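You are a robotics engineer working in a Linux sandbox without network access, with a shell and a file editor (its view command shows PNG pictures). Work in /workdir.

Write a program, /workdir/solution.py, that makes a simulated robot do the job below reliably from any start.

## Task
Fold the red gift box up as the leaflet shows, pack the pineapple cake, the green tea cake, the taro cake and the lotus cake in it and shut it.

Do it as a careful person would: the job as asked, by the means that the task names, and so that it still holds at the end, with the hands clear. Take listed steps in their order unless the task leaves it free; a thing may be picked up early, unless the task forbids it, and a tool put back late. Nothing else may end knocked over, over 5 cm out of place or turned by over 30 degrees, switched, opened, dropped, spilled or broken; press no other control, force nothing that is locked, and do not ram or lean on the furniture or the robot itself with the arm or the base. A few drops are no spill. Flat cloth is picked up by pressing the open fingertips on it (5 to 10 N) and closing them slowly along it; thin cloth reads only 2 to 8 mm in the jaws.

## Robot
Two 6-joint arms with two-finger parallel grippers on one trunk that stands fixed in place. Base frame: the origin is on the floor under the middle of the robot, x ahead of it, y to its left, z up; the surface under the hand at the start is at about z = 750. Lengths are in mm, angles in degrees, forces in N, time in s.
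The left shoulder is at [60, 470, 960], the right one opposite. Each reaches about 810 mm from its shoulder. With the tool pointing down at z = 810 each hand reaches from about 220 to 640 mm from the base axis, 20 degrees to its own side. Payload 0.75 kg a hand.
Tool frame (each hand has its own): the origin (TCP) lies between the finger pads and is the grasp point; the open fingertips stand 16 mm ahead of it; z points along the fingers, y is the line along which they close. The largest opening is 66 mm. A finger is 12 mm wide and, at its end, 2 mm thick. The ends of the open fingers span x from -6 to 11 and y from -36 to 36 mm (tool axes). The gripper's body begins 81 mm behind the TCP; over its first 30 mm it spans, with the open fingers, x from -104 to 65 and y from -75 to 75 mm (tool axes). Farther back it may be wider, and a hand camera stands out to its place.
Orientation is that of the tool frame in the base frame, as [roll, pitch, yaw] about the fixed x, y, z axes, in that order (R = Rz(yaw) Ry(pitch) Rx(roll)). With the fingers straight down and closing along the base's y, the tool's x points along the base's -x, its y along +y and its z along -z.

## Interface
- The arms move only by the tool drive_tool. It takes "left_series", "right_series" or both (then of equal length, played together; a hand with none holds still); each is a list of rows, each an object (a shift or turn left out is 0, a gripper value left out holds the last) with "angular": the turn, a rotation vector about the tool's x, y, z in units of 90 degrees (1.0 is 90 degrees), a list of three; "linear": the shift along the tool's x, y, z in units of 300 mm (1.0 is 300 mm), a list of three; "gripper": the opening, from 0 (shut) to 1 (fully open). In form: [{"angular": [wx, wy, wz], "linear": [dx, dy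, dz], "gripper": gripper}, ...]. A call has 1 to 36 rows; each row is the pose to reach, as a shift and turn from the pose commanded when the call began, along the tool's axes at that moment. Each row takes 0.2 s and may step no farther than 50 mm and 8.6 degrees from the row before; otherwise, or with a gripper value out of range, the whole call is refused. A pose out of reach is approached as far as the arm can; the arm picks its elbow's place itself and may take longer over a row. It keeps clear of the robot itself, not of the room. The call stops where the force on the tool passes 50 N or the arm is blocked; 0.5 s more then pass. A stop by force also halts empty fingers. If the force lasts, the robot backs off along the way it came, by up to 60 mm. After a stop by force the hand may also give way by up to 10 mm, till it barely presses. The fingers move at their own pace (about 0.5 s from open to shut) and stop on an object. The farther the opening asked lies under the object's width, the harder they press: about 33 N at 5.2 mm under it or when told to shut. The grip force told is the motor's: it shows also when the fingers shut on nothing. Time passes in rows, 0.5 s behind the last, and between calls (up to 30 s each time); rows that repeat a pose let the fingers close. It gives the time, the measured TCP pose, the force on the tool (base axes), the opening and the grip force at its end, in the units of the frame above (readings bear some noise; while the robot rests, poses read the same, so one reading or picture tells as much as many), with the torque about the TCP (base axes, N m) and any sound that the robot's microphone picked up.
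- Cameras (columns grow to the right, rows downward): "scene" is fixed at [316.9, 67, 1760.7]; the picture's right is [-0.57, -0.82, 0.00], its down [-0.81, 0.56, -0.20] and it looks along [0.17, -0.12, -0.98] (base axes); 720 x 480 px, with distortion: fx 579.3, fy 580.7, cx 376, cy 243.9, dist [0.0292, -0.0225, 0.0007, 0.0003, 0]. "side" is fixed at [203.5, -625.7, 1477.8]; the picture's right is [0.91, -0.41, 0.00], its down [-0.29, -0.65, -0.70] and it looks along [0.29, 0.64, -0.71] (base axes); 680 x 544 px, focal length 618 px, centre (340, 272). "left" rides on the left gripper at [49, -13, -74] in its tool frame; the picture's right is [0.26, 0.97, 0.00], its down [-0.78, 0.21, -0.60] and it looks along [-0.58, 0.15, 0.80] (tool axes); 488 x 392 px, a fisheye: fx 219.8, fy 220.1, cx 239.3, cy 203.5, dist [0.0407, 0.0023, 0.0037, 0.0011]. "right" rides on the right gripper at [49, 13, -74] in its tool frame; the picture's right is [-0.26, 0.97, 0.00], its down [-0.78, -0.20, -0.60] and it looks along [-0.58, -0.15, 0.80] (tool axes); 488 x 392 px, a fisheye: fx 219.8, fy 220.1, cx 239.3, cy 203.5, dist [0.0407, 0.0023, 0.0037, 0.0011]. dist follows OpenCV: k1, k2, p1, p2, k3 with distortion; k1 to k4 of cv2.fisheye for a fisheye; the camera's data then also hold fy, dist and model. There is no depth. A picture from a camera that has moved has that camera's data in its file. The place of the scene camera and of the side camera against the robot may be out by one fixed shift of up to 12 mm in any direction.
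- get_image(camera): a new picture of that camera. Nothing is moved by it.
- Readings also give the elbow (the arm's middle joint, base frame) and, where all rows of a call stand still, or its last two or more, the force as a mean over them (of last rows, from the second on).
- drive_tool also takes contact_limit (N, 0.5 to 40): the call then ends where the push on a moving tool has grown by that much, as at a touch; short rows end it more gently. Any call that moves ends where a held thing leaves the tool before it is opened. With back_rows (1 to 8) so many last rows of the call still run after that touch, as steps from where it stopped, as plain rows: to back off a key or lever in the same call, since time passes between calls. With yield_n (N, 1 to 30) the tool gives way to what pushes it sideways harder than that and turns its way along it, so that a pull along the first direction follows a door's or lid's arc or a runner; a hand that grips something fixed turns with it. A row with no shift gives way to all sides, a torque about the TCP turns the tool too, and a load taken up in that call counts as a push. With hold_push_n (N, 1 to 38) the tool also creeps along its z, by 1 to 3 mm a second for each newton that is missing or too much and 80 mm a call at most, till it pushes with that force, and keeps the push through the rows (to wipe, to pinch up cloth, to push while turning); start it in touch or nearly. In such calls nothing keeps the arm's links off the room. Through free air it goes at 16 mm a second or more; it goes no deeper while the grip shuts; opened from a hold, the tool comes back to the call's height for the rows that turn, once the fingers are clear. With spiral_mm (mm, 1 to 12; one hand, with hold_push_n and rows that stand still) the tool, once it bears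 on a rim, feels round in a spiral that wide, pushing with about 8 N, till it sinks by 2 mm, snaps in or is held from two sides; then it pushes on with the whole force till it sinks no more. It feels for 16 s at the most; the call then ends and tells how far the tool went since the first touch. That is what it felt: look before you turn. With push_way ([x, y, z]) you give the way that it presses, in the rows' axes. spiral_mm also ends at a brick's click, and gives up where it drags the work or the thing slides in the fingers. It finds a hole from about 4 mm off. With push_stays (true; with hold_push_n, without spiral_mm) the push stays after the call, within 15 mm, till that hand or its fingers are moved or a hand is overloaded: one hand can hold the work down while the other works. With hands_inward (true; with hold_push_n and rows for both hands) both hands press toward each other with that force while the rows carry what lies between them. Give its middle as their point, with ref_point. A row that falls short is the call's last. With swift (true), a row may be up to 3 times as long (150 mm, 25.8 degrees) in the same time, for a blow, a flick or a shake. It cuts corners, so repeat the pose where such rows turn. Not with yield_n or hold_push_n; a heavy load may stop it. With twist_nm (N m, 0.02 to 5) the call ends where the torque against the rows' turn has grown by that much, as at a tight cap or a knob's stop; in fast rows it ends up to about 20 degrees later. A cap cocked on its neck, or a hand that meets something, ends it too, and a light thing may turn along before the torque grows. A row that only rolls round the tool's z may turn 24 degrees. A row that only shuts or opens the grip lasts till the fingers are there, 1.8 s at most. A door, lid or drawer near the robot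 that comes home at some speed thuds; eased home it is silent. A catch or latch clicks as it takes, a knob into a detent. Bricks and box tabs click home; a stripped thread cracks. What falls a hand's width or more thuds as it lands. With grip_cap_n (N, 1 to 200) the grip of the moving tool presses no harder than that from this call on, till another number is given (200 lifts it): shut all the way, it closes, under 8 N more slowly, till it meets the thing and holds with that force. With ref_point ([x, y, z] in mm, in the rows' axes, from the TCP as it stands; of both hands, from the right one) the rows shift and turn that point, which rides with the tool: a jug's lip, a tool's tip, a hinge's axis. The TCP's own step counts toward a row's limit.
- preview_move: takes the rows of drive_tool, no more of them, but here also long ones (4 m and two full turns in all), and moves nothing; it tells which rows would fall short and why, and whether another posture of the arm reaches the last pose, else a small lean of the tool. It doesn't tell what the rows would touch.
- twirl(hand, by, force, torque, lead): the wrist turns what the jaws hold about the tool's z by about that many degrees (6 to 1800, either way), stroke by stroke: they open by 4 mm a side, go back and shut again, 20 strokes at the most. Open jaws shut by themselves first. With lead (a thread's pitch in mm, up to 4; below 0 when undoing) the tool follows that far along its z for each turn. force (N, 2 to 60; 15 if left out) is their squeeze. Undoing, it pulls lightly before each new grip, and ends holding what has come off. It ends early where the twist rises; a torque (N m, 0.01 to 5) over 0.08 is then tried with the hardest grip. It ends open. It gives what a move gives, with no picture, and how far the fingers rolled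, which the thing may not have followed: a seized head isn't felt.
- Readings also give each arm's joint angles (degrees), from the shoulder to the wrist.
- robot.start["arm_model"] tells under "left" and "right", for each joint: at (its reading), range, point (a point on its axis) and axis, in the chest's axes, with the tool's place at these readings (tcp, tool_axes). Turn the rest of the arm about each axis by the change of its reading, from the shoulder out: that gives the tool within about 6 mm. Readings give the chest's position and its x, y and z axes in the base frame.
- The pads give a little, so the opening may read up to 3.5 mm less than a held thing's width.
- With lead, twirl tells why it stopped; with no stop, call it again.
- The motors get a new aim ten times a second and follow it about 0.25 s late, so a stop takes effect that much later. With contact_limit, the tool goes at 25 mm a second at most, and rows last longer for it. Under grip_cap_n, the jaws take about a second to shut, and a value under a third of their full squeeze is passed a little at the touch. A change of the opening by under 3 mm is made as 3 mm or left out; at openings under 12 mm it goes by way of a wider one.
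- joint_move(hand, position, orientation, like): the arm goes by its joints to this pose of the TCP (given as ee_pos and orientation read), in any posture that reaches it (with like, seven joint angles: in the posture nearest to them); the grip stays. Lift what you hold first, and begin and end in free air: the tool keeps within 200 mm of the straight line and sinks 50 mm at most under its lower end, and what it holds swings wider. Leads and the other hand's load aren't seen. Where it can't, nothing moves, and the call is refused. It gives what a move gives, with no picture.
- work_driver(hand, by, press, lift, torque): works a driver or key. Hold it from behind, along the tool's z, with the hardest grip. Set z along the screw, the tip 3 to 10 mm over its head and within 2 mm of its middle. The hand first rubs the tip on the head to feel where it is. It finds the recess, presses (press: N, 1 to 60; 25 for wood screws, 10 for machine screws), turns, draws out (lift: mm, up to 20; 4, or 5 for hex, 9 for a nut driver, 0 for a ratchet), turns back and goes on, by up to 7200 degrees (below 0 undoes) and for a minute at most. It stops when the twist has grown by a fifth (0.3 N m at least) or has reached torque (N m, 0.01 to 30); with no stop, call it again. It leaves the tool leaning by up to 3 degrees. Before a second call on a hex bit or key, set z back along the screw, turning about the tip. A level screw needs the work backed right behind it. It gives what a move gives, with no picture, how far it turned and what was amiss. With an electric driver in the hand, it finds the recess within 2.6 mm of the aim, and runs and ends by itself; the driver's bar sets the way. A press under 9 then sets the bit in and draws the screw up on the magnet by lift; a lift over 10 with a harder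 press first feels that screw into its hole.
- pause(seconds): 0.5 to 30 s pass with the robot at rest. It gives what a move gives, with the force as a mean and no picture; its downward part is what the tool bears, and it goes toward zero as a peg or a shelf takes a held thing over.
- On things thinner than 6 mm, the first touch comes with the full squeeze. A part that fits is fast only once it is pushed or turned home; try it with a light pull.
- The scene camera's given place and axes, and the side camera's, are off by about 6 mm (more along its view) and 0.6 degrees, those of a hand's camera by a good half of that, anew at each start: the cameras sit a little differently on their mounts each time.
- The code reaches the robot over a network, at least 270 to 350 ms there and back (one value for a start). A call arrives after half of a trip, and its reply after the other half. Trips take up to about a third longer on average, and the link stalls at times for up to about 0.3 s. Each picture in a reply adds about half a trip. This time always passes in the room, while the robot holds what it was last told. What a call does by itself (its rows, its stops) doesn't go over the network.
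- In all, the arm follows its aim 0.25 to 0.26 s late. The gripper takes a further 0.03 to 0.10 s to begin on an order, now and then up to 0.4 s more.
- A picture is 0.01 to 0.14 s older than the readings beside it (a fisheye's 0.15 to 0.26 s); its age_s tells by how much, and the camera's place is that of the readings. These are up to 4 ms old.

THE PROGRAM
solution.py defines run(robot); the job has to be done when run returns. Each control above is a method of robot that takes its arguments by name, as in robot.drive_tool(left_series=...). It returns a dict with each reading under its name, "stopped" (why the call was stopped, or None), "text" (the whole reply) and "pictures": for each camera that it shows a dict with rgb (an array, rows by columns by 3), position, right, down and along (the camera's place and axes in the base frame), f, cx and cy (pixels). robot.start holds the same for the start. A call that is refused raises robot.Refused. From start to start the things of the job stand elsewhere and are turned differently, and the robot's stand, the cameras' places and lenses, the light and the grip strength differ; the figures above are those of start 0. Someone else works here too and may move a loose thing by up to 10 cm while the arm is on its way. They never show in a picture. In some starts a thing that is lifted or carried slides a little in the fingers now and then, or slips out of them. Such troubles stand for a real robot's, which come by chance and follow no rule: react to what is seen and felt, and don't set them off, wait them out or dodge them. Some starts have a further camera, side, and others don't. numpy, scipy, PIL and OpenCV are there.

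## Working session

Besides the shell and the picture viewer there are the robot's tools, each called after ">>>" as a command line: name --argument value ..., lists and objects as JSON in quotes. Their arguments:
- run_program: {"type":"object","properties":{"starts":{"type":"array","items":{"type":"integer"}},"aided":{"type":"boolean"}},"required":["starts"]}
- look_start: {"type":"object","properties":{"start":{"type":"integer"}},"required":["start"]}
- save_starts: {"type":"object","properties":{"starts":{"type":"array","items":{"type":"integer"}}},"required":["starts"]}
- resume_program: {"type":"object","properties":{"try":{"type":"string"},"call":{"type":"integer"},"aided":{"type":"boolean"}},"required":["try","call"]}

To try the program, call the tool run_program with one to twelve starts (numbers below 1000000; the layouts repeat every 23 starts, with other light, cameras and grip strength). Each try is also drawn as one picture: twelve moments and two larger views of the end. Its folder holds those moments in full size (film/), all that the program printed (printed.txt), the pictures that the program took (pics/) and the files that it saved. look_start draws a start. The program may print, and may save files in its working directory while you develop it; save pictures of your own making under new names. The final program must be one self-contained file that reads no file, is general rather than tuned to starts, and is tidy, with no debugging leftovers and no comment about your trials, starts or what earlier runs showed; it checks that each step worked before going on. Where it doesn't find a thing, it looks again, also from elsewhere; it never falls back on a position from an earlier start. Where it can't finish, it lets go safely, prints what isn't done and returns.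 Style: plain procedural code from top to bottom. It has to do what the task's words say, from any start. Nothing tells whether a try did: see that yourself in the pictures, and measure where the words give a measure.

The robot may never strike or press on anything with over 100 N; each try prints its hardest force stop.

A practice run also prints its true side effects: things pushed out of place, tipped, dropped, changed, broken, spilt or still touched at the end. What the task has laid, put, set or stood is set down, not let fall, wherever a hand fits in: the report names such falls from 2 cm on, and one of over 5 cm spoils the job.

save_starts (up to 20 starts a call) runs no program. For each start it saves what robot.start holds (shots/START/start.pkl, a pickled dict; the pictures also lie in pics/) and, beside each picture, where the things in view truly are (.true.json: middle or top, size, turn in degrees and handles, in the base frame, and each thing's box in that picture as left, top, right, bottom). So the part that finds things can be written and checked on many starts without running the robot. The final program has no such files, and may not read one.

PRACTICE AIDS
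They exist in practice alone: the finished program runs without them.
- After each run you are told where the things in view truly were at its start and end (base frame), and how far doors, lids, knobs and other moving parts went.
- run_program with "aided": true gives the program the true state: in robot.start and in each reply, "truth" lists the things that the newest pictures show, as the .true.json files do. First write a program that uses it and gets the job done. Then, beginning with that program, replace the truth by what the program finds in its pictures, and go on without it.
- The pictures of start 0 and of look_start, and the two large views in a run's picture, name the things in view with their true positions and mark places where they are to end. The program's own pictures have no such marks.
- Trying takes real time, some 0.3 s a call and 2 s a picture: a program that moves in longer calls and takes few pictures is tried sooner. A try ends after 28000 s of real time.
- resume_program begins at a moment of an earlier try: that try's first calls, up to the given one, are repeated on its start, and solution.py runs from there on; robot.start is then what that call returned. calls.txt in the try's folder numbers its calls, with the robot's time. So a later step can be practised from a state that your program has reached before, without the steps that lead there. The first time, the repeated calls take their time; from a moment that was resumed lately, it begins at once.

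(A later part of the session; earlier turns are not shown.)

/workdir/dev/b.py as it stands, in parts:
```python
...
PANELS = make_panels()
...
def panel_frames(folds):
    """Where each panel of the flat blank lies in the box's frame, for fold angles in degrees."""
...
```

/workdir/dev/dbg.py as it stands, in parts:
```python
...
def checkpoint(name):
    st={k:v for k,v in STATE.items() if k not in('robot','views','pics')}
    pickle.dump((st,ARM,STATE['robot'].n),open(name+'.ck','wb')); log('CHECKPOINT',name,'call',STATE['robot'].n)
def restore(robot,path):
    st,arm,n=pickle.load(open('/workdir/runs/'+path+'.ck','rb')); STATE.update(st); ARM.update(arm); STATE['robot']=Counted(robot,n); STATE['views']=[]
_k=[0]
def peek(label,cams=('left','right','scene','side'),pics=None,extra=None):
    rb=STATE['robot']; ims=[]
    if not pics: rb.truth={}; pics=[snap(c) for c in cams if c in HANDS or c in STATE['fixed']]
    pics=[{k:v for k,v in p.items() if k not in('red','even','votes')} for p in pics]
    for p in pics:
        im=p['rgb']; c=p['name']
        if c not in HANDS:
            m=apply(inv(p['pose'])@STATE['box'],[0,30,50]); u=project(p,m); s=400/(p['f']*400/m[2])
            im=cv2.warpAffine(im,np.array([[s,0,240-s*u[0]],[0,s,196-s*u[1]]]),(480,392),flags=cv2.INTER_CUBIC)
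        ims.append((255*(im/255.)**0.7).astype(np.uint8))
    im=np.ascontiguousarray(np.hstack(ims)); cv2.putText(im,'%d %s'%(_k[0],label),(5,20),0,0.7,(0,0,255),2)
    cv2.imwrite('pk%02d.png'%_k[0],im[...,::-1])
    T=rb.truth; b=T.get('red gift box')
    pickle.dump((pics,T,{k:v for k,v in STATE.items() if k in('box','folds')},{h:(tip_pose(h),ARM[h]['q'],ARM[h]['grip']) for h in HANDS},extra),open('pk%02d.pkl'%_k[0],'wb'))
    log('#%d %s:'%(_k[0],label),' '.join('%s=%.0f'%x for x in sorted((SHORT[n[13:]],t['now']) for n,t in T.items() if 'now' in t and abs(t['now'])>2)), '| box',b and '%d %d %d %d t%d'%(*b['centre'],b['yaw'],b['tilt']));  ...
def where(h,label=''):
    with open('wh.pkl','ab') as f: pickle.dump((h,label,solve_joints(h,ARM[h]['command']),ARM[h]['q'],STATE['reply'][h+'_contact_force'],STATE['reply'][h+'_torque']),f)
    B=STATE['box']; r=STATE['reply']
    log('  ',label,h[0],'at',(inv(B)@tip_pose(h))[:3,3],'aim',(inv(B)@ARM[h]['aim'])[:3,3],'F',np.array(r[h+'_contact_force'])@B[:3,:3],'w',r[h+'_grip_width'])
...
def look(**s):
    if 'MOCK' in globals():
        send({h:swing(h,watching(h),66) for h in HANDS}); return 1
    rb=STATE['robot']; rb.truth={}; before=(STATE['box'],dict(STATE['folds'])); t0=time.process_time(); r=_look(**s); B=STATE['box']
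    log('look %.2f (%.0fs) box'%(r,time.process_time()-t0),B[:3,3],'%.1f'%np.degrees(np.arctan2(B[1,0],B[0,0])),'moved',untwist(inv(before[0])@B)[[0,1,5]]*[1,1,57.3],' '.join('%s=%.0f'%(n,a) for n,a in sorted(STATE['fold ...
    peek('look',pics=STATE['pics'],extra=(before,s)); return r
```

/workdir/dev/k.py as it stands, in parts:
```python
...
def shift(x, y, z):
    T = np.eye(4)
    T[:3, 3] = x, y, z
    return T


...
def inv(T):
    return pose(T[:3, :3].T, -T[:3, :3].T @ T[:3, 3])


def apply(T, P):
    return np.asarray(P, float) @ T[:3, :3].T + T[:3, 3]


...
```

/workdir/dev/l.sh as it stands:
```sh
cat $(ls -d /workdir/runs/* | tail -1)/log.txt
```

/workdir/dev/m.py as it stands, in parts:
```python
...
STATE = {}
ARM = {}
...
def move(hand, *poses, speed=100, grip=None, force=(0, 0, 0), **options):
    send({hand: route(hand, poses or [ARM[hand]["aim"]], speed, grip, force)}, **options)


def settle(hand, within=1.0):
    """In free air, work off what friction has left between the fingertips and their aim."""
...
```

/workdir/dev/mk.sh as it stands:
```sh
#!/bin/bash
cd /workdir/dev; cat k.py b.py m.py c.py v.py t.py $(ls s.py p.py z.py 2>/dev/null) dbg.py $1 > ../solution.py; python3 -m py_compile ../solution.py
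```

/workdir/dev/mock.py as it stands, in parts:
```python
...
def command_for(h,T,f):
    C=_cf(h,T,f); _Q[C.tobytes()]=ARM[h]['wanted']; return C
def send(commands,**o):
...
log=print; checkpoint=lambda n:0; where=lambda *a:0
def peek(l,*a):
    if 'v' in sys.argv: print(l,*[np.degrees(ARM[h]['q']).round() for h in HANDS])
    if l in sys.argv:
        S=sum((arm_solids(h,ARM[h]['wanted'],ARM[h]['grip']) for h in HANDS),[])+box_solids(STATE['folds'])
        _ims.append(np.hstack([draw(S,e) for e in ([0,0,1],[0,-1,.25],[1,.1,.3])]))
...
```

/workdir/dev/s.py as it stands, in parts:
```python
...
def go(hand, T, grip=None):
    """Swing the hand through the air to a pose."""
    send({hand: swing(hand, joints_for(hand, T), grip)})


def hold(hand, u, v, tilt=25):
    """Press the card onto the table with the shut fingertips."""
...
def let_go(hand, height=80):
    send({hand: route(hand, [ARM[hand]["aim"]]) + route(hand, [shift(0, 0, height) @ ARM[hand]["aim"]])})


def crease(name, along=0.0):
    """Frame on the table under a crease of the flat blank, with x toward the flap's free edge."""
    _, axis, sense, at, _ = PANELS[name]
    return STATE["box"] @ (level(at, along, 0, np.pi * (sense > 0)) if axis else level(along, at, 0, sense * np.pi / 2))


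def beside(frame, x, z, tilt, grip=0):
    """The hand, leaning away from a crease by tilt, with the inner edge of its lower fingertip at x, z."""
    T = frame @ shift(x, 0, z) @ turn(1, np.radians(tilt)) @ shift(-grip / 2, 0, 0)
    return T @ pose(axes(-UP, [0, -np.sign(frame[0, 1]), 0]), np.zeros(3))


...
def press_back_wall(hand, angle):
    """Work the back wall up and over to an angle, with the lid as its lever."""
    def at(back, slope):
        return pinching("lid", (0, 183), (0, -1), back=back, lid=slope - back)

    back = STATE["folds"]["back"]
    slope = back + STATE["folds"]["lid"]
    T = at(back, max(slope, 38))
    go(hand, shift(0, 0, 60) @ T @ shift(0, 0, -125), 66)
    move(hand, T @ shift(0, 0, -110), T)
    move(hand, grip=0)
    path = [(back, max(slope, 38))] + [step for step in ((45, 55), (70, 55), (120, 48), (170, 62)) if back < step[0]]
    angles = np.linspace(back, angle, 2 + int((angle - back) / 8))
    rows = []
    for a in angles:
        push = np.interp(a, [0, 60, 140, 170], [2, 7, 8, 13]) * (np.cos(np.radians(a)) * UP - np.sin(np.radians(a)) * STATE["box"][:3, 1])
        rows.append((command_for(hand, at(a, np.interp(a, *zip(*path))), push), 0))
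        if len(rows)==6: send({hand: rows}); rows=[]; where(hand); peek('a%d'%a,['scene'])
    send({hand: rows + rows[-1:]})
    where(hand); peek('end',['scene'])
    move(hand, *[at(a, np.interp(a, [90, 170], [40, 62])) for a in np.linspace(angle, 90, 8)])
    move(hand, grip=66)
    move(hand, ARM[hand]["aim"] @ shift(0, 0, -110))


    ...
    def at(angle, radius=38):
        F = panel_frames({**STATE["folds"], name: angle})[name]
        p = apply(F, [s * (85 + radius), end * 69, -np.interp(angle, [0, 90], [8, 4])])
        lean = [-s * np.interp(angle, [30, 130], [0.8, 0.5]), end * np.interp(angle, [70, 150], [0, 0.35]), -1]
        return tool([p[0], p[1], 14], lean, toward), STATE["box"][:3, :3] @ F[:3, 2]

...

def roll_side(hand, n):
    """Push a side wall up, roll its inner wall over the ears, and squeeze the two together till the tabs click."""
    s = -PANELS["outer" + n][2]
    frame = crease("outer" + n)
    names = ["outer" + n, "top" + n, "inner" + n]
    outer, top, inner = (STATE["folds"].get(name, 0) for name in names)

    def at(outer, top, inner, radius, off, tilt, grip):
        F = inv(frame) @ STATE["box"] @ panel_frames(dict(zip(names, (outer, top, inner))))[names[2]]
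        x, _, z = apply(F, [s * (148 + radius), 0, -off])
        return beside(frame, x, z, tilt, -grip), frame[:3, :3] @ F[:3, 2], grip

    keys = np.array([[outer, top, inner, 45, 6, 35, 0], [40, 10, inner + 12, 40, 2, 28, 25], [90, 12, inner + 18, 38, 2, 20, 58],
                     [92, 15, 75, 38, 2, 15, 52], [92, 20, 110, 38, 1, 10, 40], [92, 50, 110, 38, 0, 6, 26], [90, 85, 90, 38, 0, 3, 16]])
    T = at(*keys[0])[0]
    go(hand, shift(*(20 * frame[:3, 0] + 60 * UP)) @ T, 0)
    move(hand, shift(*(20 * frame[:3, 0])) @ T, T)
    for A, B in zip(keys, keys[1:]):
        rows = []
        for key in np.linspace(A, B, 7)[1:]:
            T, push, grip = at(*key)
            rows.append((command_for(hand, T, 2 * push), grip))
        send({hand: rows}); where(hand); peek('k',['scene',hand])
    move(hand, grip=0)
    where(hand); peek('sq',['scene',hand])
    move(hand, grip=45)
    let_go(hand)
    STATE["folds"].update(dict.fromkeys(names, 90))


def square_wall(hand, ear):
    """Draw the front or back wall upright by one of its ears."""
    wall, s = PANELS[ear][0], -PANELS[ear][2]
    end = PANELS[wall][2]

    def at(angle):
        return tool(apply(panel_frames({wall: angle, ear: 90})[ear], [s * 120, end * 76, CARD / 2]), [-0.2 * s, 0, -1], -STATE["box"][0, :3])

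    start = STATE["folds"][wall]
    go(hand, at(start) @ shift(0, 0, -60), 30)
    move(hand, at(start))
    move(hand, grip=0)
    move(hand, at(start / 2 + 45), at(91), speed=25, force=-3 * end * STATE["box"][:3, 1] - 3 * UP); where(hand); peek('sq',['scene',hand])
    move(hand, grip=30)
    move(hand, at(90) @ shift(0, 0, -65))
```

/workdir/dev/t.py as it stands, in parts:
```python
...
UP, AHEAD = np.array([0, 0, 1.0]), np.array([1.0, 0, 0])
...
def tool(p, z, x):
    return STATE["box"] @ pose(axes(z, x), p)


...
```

>>> resume_program --try "024_start21" --call 194 --aided true

```text
start 21: the program ran to its end; ended at 540 s after 107 calls; force stops 0; side effects: none; picture: runs/030_start21/film.png
truly, at the start (base frame, mm): red gift box middle [356.0, 37.0, 748.0], turned -89.0 degrees; pineapple cake middle [311.0, 292.0, 757.0], turned -75.0 degrees; red gift box inside top [360.0, 37.0, 749.0], turned -89.0 degrees; green tea cake middle [508.0, 267.0, 757.0], turned 103.0 degrees; taro cake middle [426.0, -216.0, 757.0], turned -149.0 degrees; lotus cake middle [440.0, -312.0, 757.0], turned -125.0 degrees; red gift box right inner wall middle [360.0, -137.0, 748.0], turned to 0.0 degrees (shut 90.0, open 0.0); red gift box right wall top middle [359.0, -108.0, 748.0], turned to 0.0 degrees (shut 90.0, open 0.0); red gift box right outer wall middle [359.0, -78.0, 748.0], turned to -0.0 degrees (shut 90.0, open 0.0); red gift box right front ear middle [280.0, -73.0, 748.0], turned to -0.0 degrees (shut 90.0, open 0.0); red gift box right back ear middle [438.0, -70.0, 748.0], turned to 0.0 degrees (shut 90.0, open 0.0); red gift box front wall middle [276.0, 35.0, 748.0], turned to 0.0 degrees (shut 90.0, open 0.0); red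 gift box left front ear middle [275.0, 144.0, 748.0], turned to -0.0 degrees (shut 90.0, open 0.0); red gift box left outer wall middle [354.0, 152.0, 748.0], turned to -0.0 degrees (shut 90.0, open 0.0); red gift box left wall top middle [353.0, 182.0, 748.0], turned to 0.0 degrees (shut 90.0, open 0.0); red gift box left inner wall middle [353.0, 211.0, 748.0], turned to 0.0 degrees (shut 90.0, open 0.0)
truly, at the end (base frame, mm): red gift box middle [405.0, -4.0, 748.0], turned 90.0 degrees; pineapple cake middle [311.0, 292.0, 757.0], turned -75.0 degrees; red gift box inside top [401.0, -4.0, 749.0], turned 90.0 degrees; green tea cake middle [508.0, 267.0, 757.0], turned 103.0 degrees; taro cake middle [431.0, -227.0, 757.0], turned -162.0 degrees; lotus cake middle [440.0, -312.0, 757.0], turned -125.0 degrees; red gift box right inner wall middle [406.0, 99.0, 811.0], turned to 72.9 degrees (shut 90.0, open 0.0); red gift box right wall top middle [406.0, 119.0, 793.0], turned to 18.6 degrees (shut 90.0, open 0.0); red gift box left lid wing middle [293.0, -99.0, 827.0], turned to 1.0 degrees (shut 90.0, open 0.0); red gift box right lid wing middle [293.0, 93.0, 827.0], turned to 1.0 degrees (shut 90.0, open 0.0); red gift box left back ear middle [368.0, -88.0, 778.0], turned to 90.0 degrees (shut 90.0, open 0.0); red gift box right back ear middle [368.0, 83.0, 778.0], turned to 86.6 degrees (shut 90.0, open 0.0); red gift box right outer wall middle [406.0, 101.0, 769.0], turned to 51.6 degrees (shut 90.0, open 0.0); red gift box left front ear middle [440.0, -92.0, 777.0], turned to 81.1 degrees (shut 90.0, open 0.0); red gift box left inner wall middle [405.0, -178.0, 748.0], turned to 0.0 degrees (shut 90.0, open 0.0); red gift box left wall top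 middle [405.0, -148.0, 748.0], turned to 0.1 degrees (shut 90.0, open 0.0)
truly, parts that move: red gift box right inner wall turns from 90 (shut) to 0 (open) degrees: 0 at the start, -0.1 to 127.2 on the way, 72.9 at the end; red gift box right wall top turns from 90 (shut) to 0 (open) degrees: 0 at the start, 0 to 39.1 on the way, 18.6 at the end; red gift box right outer wall turns from 90 (shut) to 0 (open) degrees: -0 at the start, -0 to 90.4 on the way, 51.6 at the end; red gift box right front ear turns from 90 (shut) to 0 (open) degrees: -0 at the start, -38 to 158.4 on the way, 84.3 at the end; red gift box right back ear turns from 90 (shut) to 0 (open) degrees: 0 at the start, -25.3 to 164 on the way, 86.6 at the end; red gift box front wall turns from 90 (shut) to 0 (open) degrees: 0 at the start, 0 to 87.5 on the way, 80 at the end; red gift box left front ear turns from 90 (shut) to 0 (open) degrees: -0 at the start, -38 to 152.4 on the way, 81.1 at the end; red gift box left outer wall turns from 90 (shut) to 0 (open) degrees: -0 at the start, -0 to 0.2 on the way, 0.2 at the end
```

```bash
cd /workdir; dev/l.sh
```

```text
    r at [-53.7 -33.1  15.3] aim [-54.  -31.5  14. ] F [-4.6  5.1  3.1] w 0.0
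#0 a: back=79 bear+=-25 bear-=-32 fear+=-38 fear-=152 front=80 | box 399 2 748 90 t0
    r at [-51.3  39.4  14.5] aim [-54.   35.4  14. ] F [-5.4  4.4  1.9] w 0.0
#1 a: back=76 bear+=-25 bear-=172 fear+=-38 fear-=81 front=80 | box 403 4 748 92 t0
look 0.78 (0s) box [404.1   0.1 746.4] 90.8 moved [ 1.6 -4.2  1.2] back=76 bear+=-25 bear-=93 fear+=-38 fear-=84 front=82 lid=-44
#2 look: bear+=-25 bear-=93 fear-=81 | box 403 4 748 91 t0
    l at [ 53.3 -36.   16.6] aim [ 54.  -33.7  14. ] F [3.5 3.7 2.9] w 0.0
#3 a: back=76 bear+=-25 bear-=93 fear+=158 fear-=81 front=80 | box 403 3 748 91 t0
    l at [51.8 39.3 14.8] aim [54.  35.5 14. ] F [4.  5.  1.4] w 0.0
#4 a: back=68 bear+=164 bear-=92 fear+=84 fear-=81 front=80 | box 405 1 748 91 t0
look 0.78 (0s) box [405.3  -3.1 746.4] 90.0 moved [-3.2 -1.2 -0.7] back=68 bear+=94 bear-=95 fear+=90 fear-=82 front=81 lid=-44
#5 look: bear+=88 bear-=91 fear+=84 fear-=81 | box 404 1 748 91 t0
CHECKPOINT ears call 234
    l at [ 84.4 -23.   28.9] aim [ 85.  -18.6  22.9] F [ 1.8 -2.3 14.8] w 4.1
#6 sq: back=68 bear+=88 bear-=90 fear+=90 fear-=81 front=80 | box 404 1 748 91 t0
    l at [81.4 21.2 31.7] aim [85.  18.6 22.9] F [ 7.9 10.1 17.8] w 4.6
#7 sq: back=77 bear+=92 bear-=90 fear+=84 fear-=81 front=80 | box 406 -1 748 90 t0
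    l at [166.1   0.8   9.6] aim [165.3  -0.   11. ] F [12.3  2.4 -3.5] w 66.0
    l at [127.8   6.2  54.4] aim [136.    0.   57.1] F [6.  2.8 2.7] w 66.0
#8 top: back=76 bear+=88 bear-=90 fear+=84 fear-=81 front=80 inner+=60 top+=13 | box 406 -2 748 90 t0
look 0.77 (0s) box [406.8  -5.4 746.4] 89.3 moved [-2.3 -1.5 -0.7] back=76 bear+=96 bear-=94 fear+=88 fear-=81 front=81 inner+=28 lid=-44
#9 look: bear+=88 bear-=90 fear+=84 fear-=81 inner+=28 | box 406 -2 748 90 t0
CHECKPOINT pried call 267
    l at [147.5  -0.4  75.7] aim [147.6   0.   74.8] F [ 3.3  2.5 -1.4] w 24.7
#10 k: back=76 bear+=88 bear-=90 fear+=84 fear-=81 front=80 inner+=50 outer+=35 top+=9 | box 406 -3 748 90 t0
    l at [81.3  0.  74.9] aim [83.7  0.  74.1] F [3.6 5.1 1.3] w 58.1
#11 k: back=76 bear+=88 bear-=90 fear+=88 fear-=81 front=80 inner+=55 outer+=85 top+=10 | box 406 -3 748 90 t0
    l at [71.5  0.  57.4] aim [71.6 -0.  56.4] F [4.5 4.1 0.8] w 52.3
#12 k: back=76 bear+=88 bear-=90 fear+=89 fear-=81 front=80 inner+=80 outer+=86 top+=12 | box 406 -3 748 90 t0
    l at [71.8 -0.2 38.7] aim [73.8  0.  33.8] F [3.  3.9 5.3] w 40.1
#13 k: back=76 bear+=91 bear-=90 fear+=89 fear-=81 front=80 inner+=113 outer+=87 top+=10 | box 406 -3 748 90 t0
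    l at [75.9 -1.1 30. ] aim [80.9 -0.  21.7] F [1.5 4.4 8.3] w 26.4
#14 k: back=76 bear+=90 bear-=90 fear+=90 fear-=81 front=80 inner+=126 outer+=90 top+=21 | box 406 -3 748 90 t0
    l at [78.6 -1.3 27.4] aim [84.7  0.  17. ] F [ 2.   4.5 11.5] w 20.4
#15 k: back=78 bear+=90 bear-=90 fear+=90 fear-=81 front=80 inner+=125 outer+=90 top+=32 | box 406 -3 748 90 t0
    l at [80.1 -1.2 27.4] aim [84.7  0.  17. ] F [ 4.7  4.3 10.8] w 16.6
#16 sq: back=78 bear+=90 bear-=90 fear+=90 fear-=81 front=80 inner+=125 outer+=90 top+=39 | box 406 -3 748 90 t0
look 0.73 (0s) box [406.1  -7.1 746.4] 89.0 moved [-1.7  0.7 -0.3] back=76 bear+=97 bear-=95 fear+=86 fear-=82 front=81 inner+=90 lid=-45 outer+=95 top+=90
#17 look: bear+=87 bear-=90 fear-=81 inner+=73 outer+=52 top+=19 | box 405 -4 748 90 t0
CHECKPOINT side call 301
```

```bash
cd /workdir/dev
python3 - <<'E'
s=open('s.py').read()
a=s.index("    def at(outer, top, inner, radius"); b=s.index("    move(hand, grip=0)\n    where(hand); peek('sq'")
s=s[:a]+'''    def at(outer, top, inner, radius, off, tilt, grip, push, drag):
        F = inv(frame) @ STATE["box"] @ panel_frames(dict(zip(names, (outer, top, inner))))[names[2]]
        x, _, z = apply(F, [s * (148 + radius), 0, -off])
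        return beside(frame, x, z, tilt, -grip), frame[:3, :3] @ F[:3, :3] @ [s * drag, 0, push], grip

    keys = np.array([[outer, top, inner, 45, 6, 35, 0, 0, 0],
                     [45, 10, inner + 10, 40, 2, 28, 0, 2, 0],
                     [90, 10, inner + 12, 38, 2, 20, 0, 2, 1],
                     [45, 0, inner, 38, 5, 20, 0, 0, 0],
                     [45, 0, inner, 12, 5, 20, 0, 0, 0],
                     [92, 15, inner + 15, 12, 1, 15, 25, 6, 2],
                     [94, 40, inner + 20, 12, 1, 10, 30, 12, 5],
                     [94, 65, inner + 20, 12, 1, 10, 30, 14, 5],
                     [92, 90, inner + 25, 12, 0, 10, 26, 14, 5],
                     [90, 50, inner + 10, 12, 8, 10, 30, 0, 0],
                     [90, 50, inner + 10, 38, 8, 15, 48, 0, 0],
                     [90, 75, 60, 38, 1, 10, 40, 3, 0],
                     [90, 85, 90, 38, 0, 3, 14, 0, 0]])
    T = at(*keys[0])[0]
    go(hand, shift(*(20 * frame[:3, 0] + 60 * UP)) @ T, 0)
    move(hand, shift(*(20 * frame[:3, 0])) @ T, T)
    for A, B in zip(keys, keys[1:]):
        rows = []
        for key in np.linspace(A, B, 7)[1:]:
            T, push, grip = at(*key)
            rows.append((command_for(hand, T, push), grip))
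        send({hand: rows}); where(hand); peek('k',['scene',hand])
'''+s[b:]
open('s.py','w').write(s)
s=open('dbg.py').read()
s=s.replace("if 'now' in t and abs(t['now'])>2))","if 'now' in t and abs(t['now']-_last.get(n,0))>1.5))").replace("_k=[0]\n","_k=[0]; _last={}\n").replace("; _k[0]+=1\n","; _k[0]+=1\n    _last.update({n:t['now'] for n,t in T.items() if 'now' in t and abs(t['now']-_last.get(n,0))>1.5})\n")
open('dbg.py','w').write(s)
E
cat > e11.py <<'E'
def main(robot):
    restore(robot,'030_start21/pried')
    hold('right',-32,0,25)
    roll_side('left','+')
    let_go('right')
    look()
    checkpoint('side')
E
./mk.sh e11.py; python3 mock.py
```

```text
mock ok
```

>>> resume_program --try "030_start21" --call 267 --aided true

```text
start 21: the program ran to its end; ended at 556 s after 52 calls; force stops 0; side effects: none; picture: runs/031_start21/film.png
truly, at the start (base frame, mm): red gift box middle [356.0, 37.0, 748.0], turned -89.0 degrees; pineapple cake middle [311.0, 292.0, 757.0], turned -75.0 degrees; red gift box inside top [360.0, 37.0, 749.0], turned -89.0 degrees; green tea cake middle [508.0, 267.0, 757.0], turned 103.0 degrees; taro cake middle [426.0, -216.0, 757.0], turned -149.0 degrees; lotus cake middle [440.0, -312.0, 757.0], turned -125.0 degrees; red gift box right inner wall middle [360.0, -137.0, 748.0], turned to 0.0 degrees (shut 90.0, open 0.0); red gift box right wall top middle [359.0, -108.0, 748.0], turned to 0.0 degrees (shut 90.0, open 0.0); red gift box right outer wall middle [359.0, -78.0, 748.0], turned to -0.0 degrees (shut 90.0, open 0.0); red gift box right front ear middle [280.0, -73.0, 748.0], turned to -0.0 degrees (shut 90.0, open 0.0); red gift box right back ear middle [438.0, -70.0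, 748.0], turned to 0.0 degrees (shut 90.0, open 0.0); red gift box front wall middle [276.0, 35.0, 748.0], turned to 0.0 degrees (shut 90.0, open 0.0); red gift box left front ear middle [275.0, 144.0, 748.0], turned to -0.0 degrees (shut 90.0, open 0.0); red gift box left outer wall middle [354.0, 152.0, 748.0], turned to -0.0 degrees (shut 90.0, open 0.0); red gift box left wall top middle [353.0, 182.0, 748.0], turned to 0.0 degrees (shut 90.0, open 0.0); red gift box left inner wall middle [353.0, 211.0, 748.0], turned to 0.0 degrees (shut 90.0, open 0.0)
truly, at the end (base frame, mm): red gift box middle [405.0, -3.0, 748.0], turned 90.0 degrees; pineapple cake middle [311.0, 292.0, 757.0], turned -75.0 degrees; red gift box inside top [401.0, -3.0, 749.0], turned 90.0 degrees; green tea cake middle [508.0, 267.0, 757.0], turned 103.0 degrees; taro cake middle [431.0, -226.0, 757.0], turned -161.0 degrees; lotus cake middle [440.0, -312.0, 757.0], turned -125.0 degrees; red gift box right inner wall middle [405.0, 85.0, 818.0], turned to 52.0 degrees (shut 90.0, open 0.0); red gift box right wall top middle [405.0, 107.0, 800.0], turned to 27.5 degrees (shut 90.0, open 0.0); red gift box left back ear middle [357.0, -88.0, 782.0], turned to 89.8 degrees (shut 90.0, open 0.0); red gift box right back ear middle [358.0, 82.0, 782.0], turned to 89.8 degrees (shut 90.0, open 0.0); red gift box right outer wall middle [405.0, 96.0, 772.0], turned to 66.2 degrees (shut 90.0, open 0.0); red gift box left front ear middle [446.0, -91.0, 780.0], turned to 81.1 degrees (shut 90.0, open 0.0); red gift box left inner wall middle [405.0, -177.0, 748.0], turned to 0.0 degrees (shut 90.0, open 0.0); red gift box left lid wing middle [270.0, -99.0, 804.0], turned to 1.0 degrees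 (shut 90.0, open 0.0); red gift box right lid wing middle [271.0, 94.0, 804.0], turned to 1.0 degrees (shut 90.0, open 0.0); red gift box left wall top middle [405.0, -148.0, 748.0], turned to 0.1 degrees (shut 90.0, open 0.0)
truly, parts that move: red gift box right inner wall turns from 90 (shut) to 0 (open) degrees: 0 at the start, -0.1 to 96.3 on the way, 52 at the end; red gift box right wall top turns from 90 (shut) to 0 (open) degrees: 0 at the start, 0 to 53.6 on the way, 27.5 at the end; red gift box right outer wall turns from 90 (shut) to 0 (open) degrees: -0 at the start, -0 to 116.2 on the way, 66.2 at the end; red gift box right front ear turns from 90 (shut) to 0 (open) degrees: -0 at the start, -38 to 158.4 on the way, 92.1 at the end; red gift box right back ear turns from 90 (shut) to 0 (open) degrees: 0 at the start, -25.3 to 164 on the way, 89.8 at the end; red gift box front wall turns from 90 (shut) to 0 (open) degrees: 0 at the start, 0 to 87.5 on the way, 69.3 at the end; red gift box left front ear turns from 90 (shut) to 0 (open) degrees: -0 at the start, -38 to 152.4 on the way, 81.1 at the end; red gift box left outer wall turns from 90 (shut) to 0 (open) degrees: -0 at the start, -0 to 0.2 on the way, 0.1 at the end
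```

```bash
cd /workdir; dev/l.sh
```

```text
    l at [130.    0.1  85. ] aim [130.8   0.   84.6] F [4.5 4.9 1.8] w 0.0
#0 k: back=76 bear+=88 bear-=90 fear+=84 fear-=81 front=80 inner+=52 outer+=38 top+=10 | box 406 -2 748 90 t0
    l at [58.2  0.5 89.5] aim [60.2  0.  88.1] F [4.9 4.1 2.1] w 0.0
#1 k: fear+=88 outer+=84 | box 406 -2 748 90 t0
    l at [147.8  -0.2  79.7] aim [147.7   0.   78.2] F [-4.  -4.5 -2.7] w 0.0
#2 k: fear+=84 inner+=30 outer+=44 top+=2 | box 406 -2 748 90 t0
    l at [140.1  -0.   54.5] aim [140.2  -0.   53.3] F [3.1 2.6 1.4] w 0.0
#3 k: inner+=32 outer+=49 | box 406 -2 748 90 t0
    l at [85.1  2.3 65.4] aim [87.4 -0.  65.8] F [7.7 4.  3. ] w 25.0
#4 k: bear+=104 fear+=111 inner+=48 outer+=94 top+=12 | box 406 -2 748 90 t0
    l at [81.3  2.3 53.9] aim [82.7 -0.  58.7] F [5.2 1.4 5.3] w 30.5
#5 k: bear+=106 fear+=118 inner+=56 top+=47 | box 406 -2 748 90 t0
    l at [81.1  2.2 51.4] aim [81.3 -0.  51. ] F [ 1.5  2.6 18.1] w 30.7
#6 k: fear+=117 top+=54 | box 406 -2 748 90 t0
    l at [86.3  2.  46. ] aim [84.5  0.  43. ] F [-4.3  2.  19.6] w 26.4
#7 k: bear+=95 fear+=94 inner+=96 outer+=91 top+=49 | box 406 -2 748 90 t0
    l at [86.5 -0.7 66.5] aim [86.2 -0.  66.1] F [-4.3 -4.9 -1.8] w 28.8
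#8 k: bear+=88 fear+=86 inner+=58 outer+=75 top+=32 | box 406 -2 748 90 t0
    l at [71.4 -1.2 64.4] aim [68.7 -0.  63.2] F [2.5 1.6 4.3] w 47.5
#9 k: fear+=88 inner+=53 outer+=85 | box 406 -2 748 90 t0
    l at [57.6 -2.1 58.2] aim [72.9  0.  27.8] F [ 0.5  5.2 26.2] w 38.9
#10 k: back=68 bear+=146 fear+=147 front=69 inner+=51 outer+=104 top+=28 | box 406 -2 748 90 t0
    l at [59.9 -2.1 51.9] aim [83.7 -0.  17.1] F [ 1.6  5.5 25.2] w 14.4
#11 k: back=56 bear+=157 fear+=154 front=54 inner+=57 outer+=115 | box 406 -2 748 90 t0
    l at [60.7 -2.1 50.8] aim [83.7 -0.  17.1] F [ 0.5  6.2 23.9] w 8.4
#12 sq: bear+=160 fear+=158 inner+=93 top+=20 | box 406 -2 748 90 t0
look 0.79 (0s) box [406.   -6.2 746.4] 89.2 moved [-0.8  0.8 -0.1] back=58 bear+=97 bear-=95 fear+=90 fear-=83 front=70 inner+=91 lid=-46 outer+=64 top+=83
#13 look: bear+=90 inner+=52 outer+=66 top+=28 | box 405 -3 748 90 t0
CHECKPOINT side call 319
```

```bash
cd /workdir/dev; python3 - <<'E'
s=open('s.py').read()
a=s.index("                     [45, 0, inner, 12, 5"); b=s.index("    T = at(*keys[0])")
s=s[:a]+'''                     [45, 0, inner, 9, 5, 20, 0, 0, 0],
                     [75, 12, inner + 15, 9, 1, 15, 25, 4, 2],
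                     [80, 40, inner + 20, 9, 1, 10, 32, 9, 4],
                     [84, 65, inner + 20, 9, 1, 10, 32, 13, 5],
                     [88, 70, 70, 10, 0, 10, 26, 13, 8],
                     [88, 70, 90, 20, 0, 8, 24, 8, 8],
                     [88, 75, 95, 38, 0, 3, 20, 2, 3]])
'''+s[b:]
open('s.py','w').write(s)
E
./mk.sh e11.py; python3 mock.py
```

```text
mock ok
```

>>> resume_program --try "030_start21" --call 267 --aided true

```text
start 21: the program ran to its end; ended at 550 s after 46 calls; force stops 0; side effects: none; picture: runs/032_start21/film.png
truly, at the start (base frame, mm): red gift box middle [356.0, 37.0, 748.0], turned -89.0 degrees; pineapple cake middle [311.0, 292.0, 757.0], turned -75.0 degrees; red gift box inside top [360.0, 37.0, 749.0], turned -89.0 degrees; green tea cake middle [508.0, 267.0, 757.0], turned 103.0 degrees; taro cake middle [426.0, -216.0, 757.0], turned -149.0 degrees; lotus cake middle [440.0, -312.0, 757.0], turned -125.0 degrees; red gift box right inner wall middle [360.0, -137.0, 748.0], turned to 0.0 degrees (shut 90.0, open 0.0); red gift box right wall top middle [359.0, -108.0, 748.0], turned to 0.0 degrees (shut 90.0, open 0.0); red gift box right outer wall middle [359.0, -78.0, 748.0], turned to -0.0 degrees (shut 90.0, open 0.0); red gift box right front ear middle [280.0, -73.0, 748.0], turned to -0.0 degrees (shut 90.0, open 0.0); red gift box right back ear middle [438.0, -70.0, 748.0], turned to 0.0 degrees (shut 90.0, open 0.0); red gift box front wall middle [276.0, 35.0, 748.0], turned to 0.0 degrees (shut 90.0, open 0.0); red gift box left front ear middle [275.0, 144.0, 748.0], turned to -0.0 degrees (shut 90.0, open 0.0); red gift box left outer wall middle [354.0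, 152.0, 748.0], turned to -0.0 degrees (shut 90.0, open 0.0); red gift box left wall top middle [353.0, 182.0, 748.0], turned to 0.0 degrees (shut 90.0, open 0.0); red gift box left inner wall middle [353.0, 211.0, 748.0], turned to 0.0 degrees (shut 90.0, open 0.0)
truly, at the end (base frame, mm): red gift box middle [405.0, -3.0, 748.0], turned 90.0 degrees; pineapple cake middle [311.0, 292.0, 757.0], turned -75.0 degrees; red gift box inside top [401.0, -3.0, 749.0], turned 90.0 degrees; green tea cake middle [508.0, 267.0, 757.0], turned 103.0 degrees; taro cake middle [431.0, -226.0, 757.0], turned -161.0 degrees; lotus cake middle [440.0, -312.0, 757.0], turned -125.0 degrees; red gift box right inner wall middle [405.0, 96.0, 808.0], turned to 68.6 degrees (shut 90.0, open 0.0); red gift box right wall top middle [405.0, 119.0, 793.0], turned to 31.5 degrees (shut 90.0, open 0.0); red gift box left lid wing middle [292.0, -99.0, 828.0], turned to 1.0 degrees (shut 90.0, open 0.0); red gift box right lid wing middle [292.0, 93.0, 828.0], turned to 1.0 degrees (shut 90.0, open 0.0); red gift box left back ear middle [367.0, -88.0, 778.0], turned to 90.0 degrees (shut 90.0, open 0.0); red gift box right back ear middle [367.0, 84.0, 778.0], turned to 85.8 degrees (shut 90.0, open 0.0); red gift box right outer wall middle [405.0, 102.0, 769.0], turned to 51.5 degrees (shut 90.0, open 0.0); red gift box left inner wall middle [405.0, -177.0, 748.0], turned to 0.0 degrees (shut 90.0, open 0.0); red gift box left front ear middle [440.0, -92.0, 777.0], turned to 81.1 degrees (shut 90.0, open 0.0); red gift box left wall top middle [405.0, -148.0, 748.0], turned to 0.1 degrees (shut 90.0, open 0.0)
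truly, parts that move: red gift box right inner wall turns from 90 (shut) to 0 (open) degrees: 0 at the start, 0 to 123.1 on the way, 68.6 at the end; red gift box right wall top turns from 90 (shut) to 0 (open) degrees: 0 at the start, 0 to 58.3 on the way, 31.5 at the end; red gift box right outer wall turns from 90 (shut) to 0 (open) degrees: -0 at the start, -0 to 91.5 on the way, 51.5 at the end; red gift box right front ear turns from 90 (shut) to 0 (open) degrees: -0 at the start, -0 to 97.1 on the way, 84.3 at the end; red gift box right back ear turns from 90 (shut) to 0 (open) degrees: 0 at the start, 0 to 94.9 on the way, 85.8 at the end; red gift box front wall turns from 90 (shut) to 0 (open) degrees: 0 at the start, 0 to 80.3 on the way, 80.3 at the end; red gift box left front ear turns from 90 (shut) to 0 (open) degrees: -0 at the start, -0 to 81.1 on the way, 81.1 at the end; red gift box left outer wall turns from 90 (shut) to 0 (open) degrees: -0 at the start, -0 to 0.2 on the way, 0.2 at the end
```

```bash
cd /workdir; dev/l.sh
```

```text
    l at [130.    0.8  85.1] aim [130.8   0.   84.6] F [4.5 5.4 1.4] w 0.0
#0 k: back=76 bear+=88 bear-=90 fear+=84 fear-=81 front=80 inner+=52 outer+=38 top+=10 | box 406 -2 748 90 t0
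    l at [57.4  1.1 89.3] aim [60.2  0.  88.1] F [4.2 3.8 1.5] w 0.0
#1 k: fear+=88 outer+=84 | box 406 -2 748 90 t0
    l at [147.7  -0.6  79.6] aim [147.7   0.   78.2] F [-4.2 -5.3 -1.6] w 0.0
#2 k: fear+=84 inner+=30 outer+=43 top+=2 | box 406 -2 748 90 t0
    l at [138.8   0.4  51.5] aim [139.4  -0.   50.5] F [3.2 2.4 1.7] w 0.0
#3 k: inner+=33 outer+=48 | box 406 -2 748 90 t0
    l at [105.1   2.   67.5] aim [110.6  -0.   64.6] F [3.8 3.5 1. ] w 25.2
#4 k: fear+=88 inner+=31 outer+=84 | box 406 -2 748 90 t0
    l at [94.1  2.4 63.4] aim [101.6   0.   61. ] F [4.3 1.9 7.6] w 32.2
#5 k: bear+=95 fear+=97 inner+=54 outer+=92 top+=12 | box 406 -2 748 90 t0
    l at [92.7  2.3 51.4] aim [94.5 -0.  54.7] F [0.9 0.4 9.5] w 32.4
#6 k: bear+=91 fear+=89 inner+=71 outer+=88 top+=58 | box 406 -2 748 90 t0
    l at [89.1  2.  50.8] aim [88.9  0.  48.4] F [ 3.4  7.  17.5] w 27.1
#7 k: bear+=94 fear+=92 inner+=79 outer+=90 | box 406 -2 748 90 t0
    l at [84.5 -0.  44. ] aim [86.9 -0.  37.5] F [ 1.8  6.  17. ] w 24.7
#8 k: back=77 inner+=94 top+=56 | box 406 -2 748 90 t0
    l at [80.4 -1.3 27.2] aim [84.3 -0.  19.2] F [ 2.1  3.5 10.2] w 19.7
#9 k: bear+=89 fear+=89 inner+=108 top+=53 | box 406 -2 748 90 t0
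    l at [84.6 -1.3 24.5] aim [84.3 -0.  19.2] F [8.1 7.3 7.4] w 8.9
#10 sq: back=79 inner+=123 top+=55 | box 406 -2 748 90 t0
look 0.74 (0s) box [405.2  -6.2 746.4] 89.4 moved [-0.9  1.6  0.1] back=77 bear+=96 bear-=93 fear+=84 fear-=82 front=81 inner+=90 lid=-45 outer+=73 top+=88
#11 look: bear+=86 inner+=69 outer+=52 top+=32 | box 405 -3 748 90 t0
CHECKPOINT side call 313
```

```bash
cd /workdir/dev
python3 - <<'E'
s=open('s.py').read()
s=s[:s.index("def square_wall")]+'''def square_wall(hand, ear):
    """Draw the front or back wall upright by one of its ears, and hold it there."""
    wall, s = PANELS[ear][0], -PANELS[ear][2]
    end = PANELS[wall][2]
    upright = tool([s * 85, end * 22, 24], [0, 0, -1], -STATE["box"][0, :3])

    def at(angle):
        return STATE["box"] @ panel_frames({wall: angle - 90})[wall] @ inv(STATE["box"]) @ upright

    start = STATE["folds"][wall]
    go(hand, at(start) @ shift(0, 0, -60), 30)
    move(hand, at(start))
    settle(hand)
    move(hand, grip=0)
    move(hand, at(start / 2 + 45), at(90), speed=25, force=-3 * UP); where(hand); peek('sq',['scene',hand])


def release(hand):
    move(hand, grip=30)
    move(hand, ARM[hand]["aim"] @ shift(0, 0, -65))
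'''
open('s.py','w').write(s)
E
cat > e11.py <<'E'
def main(robot):
    restore(robot,'030_start21/pried')
    square_wall('right','fear-'); release('right')
    square_wall('right','bear-'); move('right',force=-12*UP)
    roll_side('left','+')
    release('right')
    look()
    checkpoint('side')
E
./mk.sh e11.py; python3 mock.py
```

```text
mock ok
```

>>> resume_program --try "030_start21" --call 267 --aided true

```text
start 21: the program ran to its end; ended at 572 s after 64 calls; force stops 0; side effects: none; picture: runs/033_start21/film.png
truly, at the start (base frame, mm): red gift box middle [356.0, 37.0, 748.0], turned -89.0 degrees; pineapple cake middle [311.0, 292.0, 757.0], turned -75.0 degrees; red gift box inside top [360.0, 37.0, 749.0], turned -89.0 degrees; green tea cake middle [508.0, 267.0, 757.0], turned 103.0 degrees; taro cake middle [426.0, -216.0, 757.0], turned -149.0 degrees; lotus cake middle [440.0, -312.0, 757.0], turned -125.0 degrees; red gift box right inner wall middle [360.0, -137.0, 748.0], turned to 0.0 degrees (shut 90.0, open 0.0); red gift box right wall top middle [359.0, -108.0, 748.0], turned to 0.0 degrees (shut 90.0, open 0.0); red gift box right outer wall middle [359.0, -78.0, 748.0], turned to -0.0 degrees (shut 90.0, open 0.0); red gift box right front ear middle [280.0, -73.0, 748.0], turned to -0.0 degrees (shut 90.0, open 0.0); red gift box right back ear middle [438.0, -70.0, 748.0], turned to 0.0 degrees (shut 90.0, open 0.0); red gift box front wall middle [276.0, 35.0, 748.0], turned to 0.0 degrees (shut 90.0, open 0.0); red gift box left front ear middle [275.0, 144.0, 748.0], turned to -0.0 degrees (shut 90.0, open 0.0); red gift box left outer wall middle [354.0, 152.0, 748.0], turned to -0.0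 degrees (shut 90.0, open 0.0); red gift box left wall top middle [353.0, 182.0, 748.0], turned to 0.0 degrees (shut 90.0, open 0.0); red gift box left inner wall middle [353.0, 211.0, 748.0], turned to 0.0 degrees (shut 90.0, open 0.0)
truly, at the end (base frame, mm): red gift box middle [403.0, -1.0, 748.0], turned 92.0 degrees; pineapple cake middle [311.0, 292.0, 757.0], turned -75.0 degrees; red gift box inside top [399.0, -1.0, 749.0], turned 92.0 degrees; green tea cake middle [508.0, 267.0, 757.0], turned 103.0 degrees; taro cake middle [431.0, -227.0, 757.0], turned -162.0 degrees; lotus cake middle [440.0, -312.0, 757.0], turned -125.0 degrees; red gift box right inner wall middle [399.0, 98.0, 811.0], turned to 35.2 degrees (shut 90.0, open 0.0); red gift box right wall top middle [399.0, 120.0, 792.0], turned to 57.3 degrees (shut 90.0, open 0.0); red gift box left lid wing middle [294.0, -101.0, 828.0], turned to 1.0 degrees (shut 90.0, open 0.0); red gift box right lid wing middle [288.0, 91.0, 828.0], turned to 1.0 degrees (shut 90.0, open 0.0); red gift box left back ear middle [369.0, -88.0, 778.0], turned to 88.4 degrees (shut 90.0, open 0.0); red gift box right outer wall middle [399.0, 104.0, 768.0], turned to 50.5 degrees (shut 90.0, open 0.0); red gift box right back ear middle [363.0, 83.0, 778.0], turned to 88.1 degrees (shut 90.0, open 0.0); red gift box left inner wall middle [409.0, -175.0, 749.0], turned to 0.0 degrees (shut 90.0, open 0.0); red gift box right front ear middle [432.0, 87.0, 774.0], turned to 84.3 degrees (shut 90.0, open 0.0); red gift box left wall top middle [408.0, -146.0, 749.0], turned to 0.1 degrees (shut 90.0, open 0.0)
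truly, parts that move: red gift box right inner wall turns from 90 (shut) to 0 (open) degrees: 0 at the start, 0 to 62.8 on the way, 35.2 at the end; red gift box right wall top turns from 90 (shut) to 0 (open) degrees: 0 at the start, 0 to 98.5 on the way, 57.3 at the end; red gift box right outer wall turns from 90 (shut) to 0 (open) degrees: -0 at the start, -0 to 90.5 on the way, 50.5 at the end; red gift box right front ear turns from 90 (shut) to 0 (open) degrees: -0 at the start, -0 to 90.1 on the way, 84.3 at the end; red gift box right back ear turns from 90 (shut) to 0 (open) degrees: 0 at the start, 0 to 90.1 on the way, 88.1 at the end; red gift box front wall turns from 90 (shut) to 0 (open) degrees: 0 at the start, 0 to 88.6 on the way, 88 at the end; red gift box left front ear turns from 90 (shut) to 0 (open) degrees: -0 at the start, -0 to 88.8 on the way, 81.2 at the end; red gift box left outer wall turns from 90 (shut) to 0 (open) degrees: -0 at the start, -0 to 0.9 on the way, 0.9 at the end
```

```bash
cd /workdir; dev/l.sh
```

```text
    r at [-85.3 -22.3  22.9] aim [-85. -22.  24.] F [ 6.1 -5.  -0.6] w 1.9
#0 sq: back=75 bear-=90 fear-=89 front=89 lid=-45 | box 407 -2 748 89 t0
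    r at [-85.   22.1  23.7] aim [-85.  22.  24.] F [-5.   4.6  3.3] w 1.9
#1 sq: back=90 fear-=81 | box 406 -2 748 90 t0
    l at [129.8   0.6  84.8] aim [130.8   0.   84.6] F [4.5 3.3 0.9] w 0.0
#2 k: fear+=84 inner+=53 outer+=37 top+=10 | box 406 -3 748 90 t0
    l at [58.3  1.8 89. ] aim [60.2  0.  88.1] F [5.5 4.2 0.9] w 0.0
#3 k: bear+=89 fear+=89 inner+=51 outer+=84 | box 405 -2 748 91 t0
    l at [147.5  -0.2  78.7] aim [147.7   0.   78.2] F [-3.  -5.4 -2.7] w 0.0
#4 k: fear+=84 inner+=30 outer+=44 top+=2 | box 404 -2 748 91 t0
    l at [138.8  -0.8  51.7] aim [139.4  -0.   50.5] F [3.  3.6 3. ] w 0.0
#5 k: inner+=33 outer+=48 | box 406 -3 748 90 t0
    l at [105.2   3.4  67.4] aim [110.6  -0.   64.6] F [5.3 4.2 0.1] w 25.2
#6 k: fear+=89 outer+=84 | box 405 -2 748 91 t0
    l at [94.5  3.3 63. ] aim [101.6   0.   61. ] F [6.3 3.3 6.9] w 31.9
#7 k: inner+=56 outer+=90 top+=14 | box 405 -2 748 91 t0
    l at [92.7  3.3 49.6] aim [94.5 -0.  54.7] F [-0.3 -0.1  7.4] w 32.2
#8 k: inner+=51 outer+=87 top+=81 | box 405 -2 748 91 t0
    l at [91.1  3.5 43.9] aim [88.9  0.  48.4] F [ 0.1  2.4 11.5] w 27.4
#9 k: inner+=60 outer+=89 top+=98 | box 405 -2 748 91 t0
    l at [87.6  2.  37. ] aim [86.9 -0.  37.5] F [ 1.1  3.6 10.2] w 25.0
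#10 k:  | box 405 -2 748 91 t0
    l at [80.5 -0.2 25.8] aim [84.3 -0.  19.2] F [ 2.5  5.1 10. ] w 19.9
#11 k: inner+=62 | box 405 -2 748 91 t0
    l at [80.2 -0.6 25.6] aim [84.3 -0.  19.2] F [7.2 5.9 7.5] w 18.7
#12 sq:  | box 405 -2 748 91 t0
look 0.75 (0s) box [403.7  -4.3 746.4] 91.2 moved [1.  3.1 1.9] back=76 bear+=97 bear-=93 fear+=86 fear-=82 front=88 inner+=91 lid=-44 outer+=51 top+=77
#13 look: bear-=88 fear+=84 inner+=35 outer+=50 top+=57 | box 403 -1 748 92 t0
CHECKPOINT side call 331
```

```bash
cd /workdir/dev
python3 - <<'E'
s=open('s.py').read()
a=s.index("def roll_side"); b=s.index("def square_wall")
s=s[:a]+'''def roll(hand, n, keys):
    """Lead the inner fingertip over the inner wall: fold angles, place on it, tilt, opening and forces."""
    s = -PANELS["outer" + n][2]
    frame = crease("outer" + n)
    for A, B in zip(keys, keys[1:]):
        rows = []
        for outer, top, inner, radius, off, tilt, grip, push, drag in np.linspace(A, B, 7)[1:]:
            F = panel_frames({"outer" + n: outer, "top" + n: top, "inner" + n: inner})["inner" + n]
            x, _, z = apply(inv(frame) @ STATE["box"] @ F, [s * (148 + radius), 0, -off])
            rows.append((command_for(hand, beside(frame, x, z, tilt, -grip), (STATE["box"] @ F)[:3, :3] @ [s * drag, 0, push]), grip))
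        send({hand: rows})
        if STATE.get('talk'): where(hand); peek('k',['scene',hand])


def roll_side(hand, n):
    """Push a side wall up, roll its inner wall over the ears, and squeeze the two together till the tabs click."""
    frame = crease("outer" + n)
    outer, top, inner = (STATE["folds"].get(name + n, 0) for name in ("outer", "top", "inner"))
    go(hand, beside(frame, 125, 80, 35), 0)
    move(hand, beside(frame, 125, 18, 35))
    roll(hand, n, [[outer, top, inner, 45, 6, 35, 0, 0, 0],
                   [outer, top, inner, 45, 6, 35, 0, 0, 0],
                   [45, 10, inner + 10, 40, 2, 28, 0, 2, 0],
                   [90, 10, inner + 12, 38, 2, 20, 0, 2, 1],
                   [45, 0, inner, 38, 5, 20, 0, 0, 0],
                   [45, 0, inner, 9, 5, 20, 0, 0, 0],
                   [75, 12, inner + 15, 9, 1, 15, 25, 4, 2],
                   [80, 40, inner + 20, 9, 1, 10, 32, 9, 4],
                   [84, 65, inner + 20, 9, 1, 10, 32, 13, 5],
                   [88, 70, 70, 10, 0, 10, 26, 13, 8]])


'''+s[b:]
open('s.py','w').write(s)
E
cat > e11.py <<'E'
def wall_to(h,T,a): move(h,STATE['box']@panel_frames({'back':a-90})['back']@inv(STATE['box'])@T,speed=20,force=-12*UP)
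def main(robot):
    restore(robot,'030_start21/pried')
    square_wall('right','fear-'); release('right')
    square_wall('right','bear-'); move('right',force=-12*UP); T=ARM['right']['aim']
    h='left'
    def pk(l): where(h); peek(l,['scene',h])
    roll_side(h,'+'); pk('p1')
    roll(h,'+',[[88,70,70,10,0,10,26,13,8],[88,60,40,10,4,10,30,0,0]]); pk('rel')
    checkpoint('top')
    wall_to('right',T,76); STATE['talk']=1
    roll(h,'+',[[88,60,40,10,4,10,30,0,0],[90,55,40,35,5,12,46,0,0],[90,60,80,35,1,8,34,3,0],[90,60,105,35,0,3,18,0,1],[90,60,120,35,0,1,9,0,0]])
    move(h,grip=0); pk('sq')
    move(h,grip=10); pk('g10')
    wall_to('right',T,90); pk('wall')
    move(h,force=-10*UP); pk('down')
    move(h,grip=13); pk('g13')
    move(h,grip=40); pk('g40')
    log(STATE['heard'])
E
./mk.sh e11.py; python3 mock.py
```

```text
[]
mock ok
```

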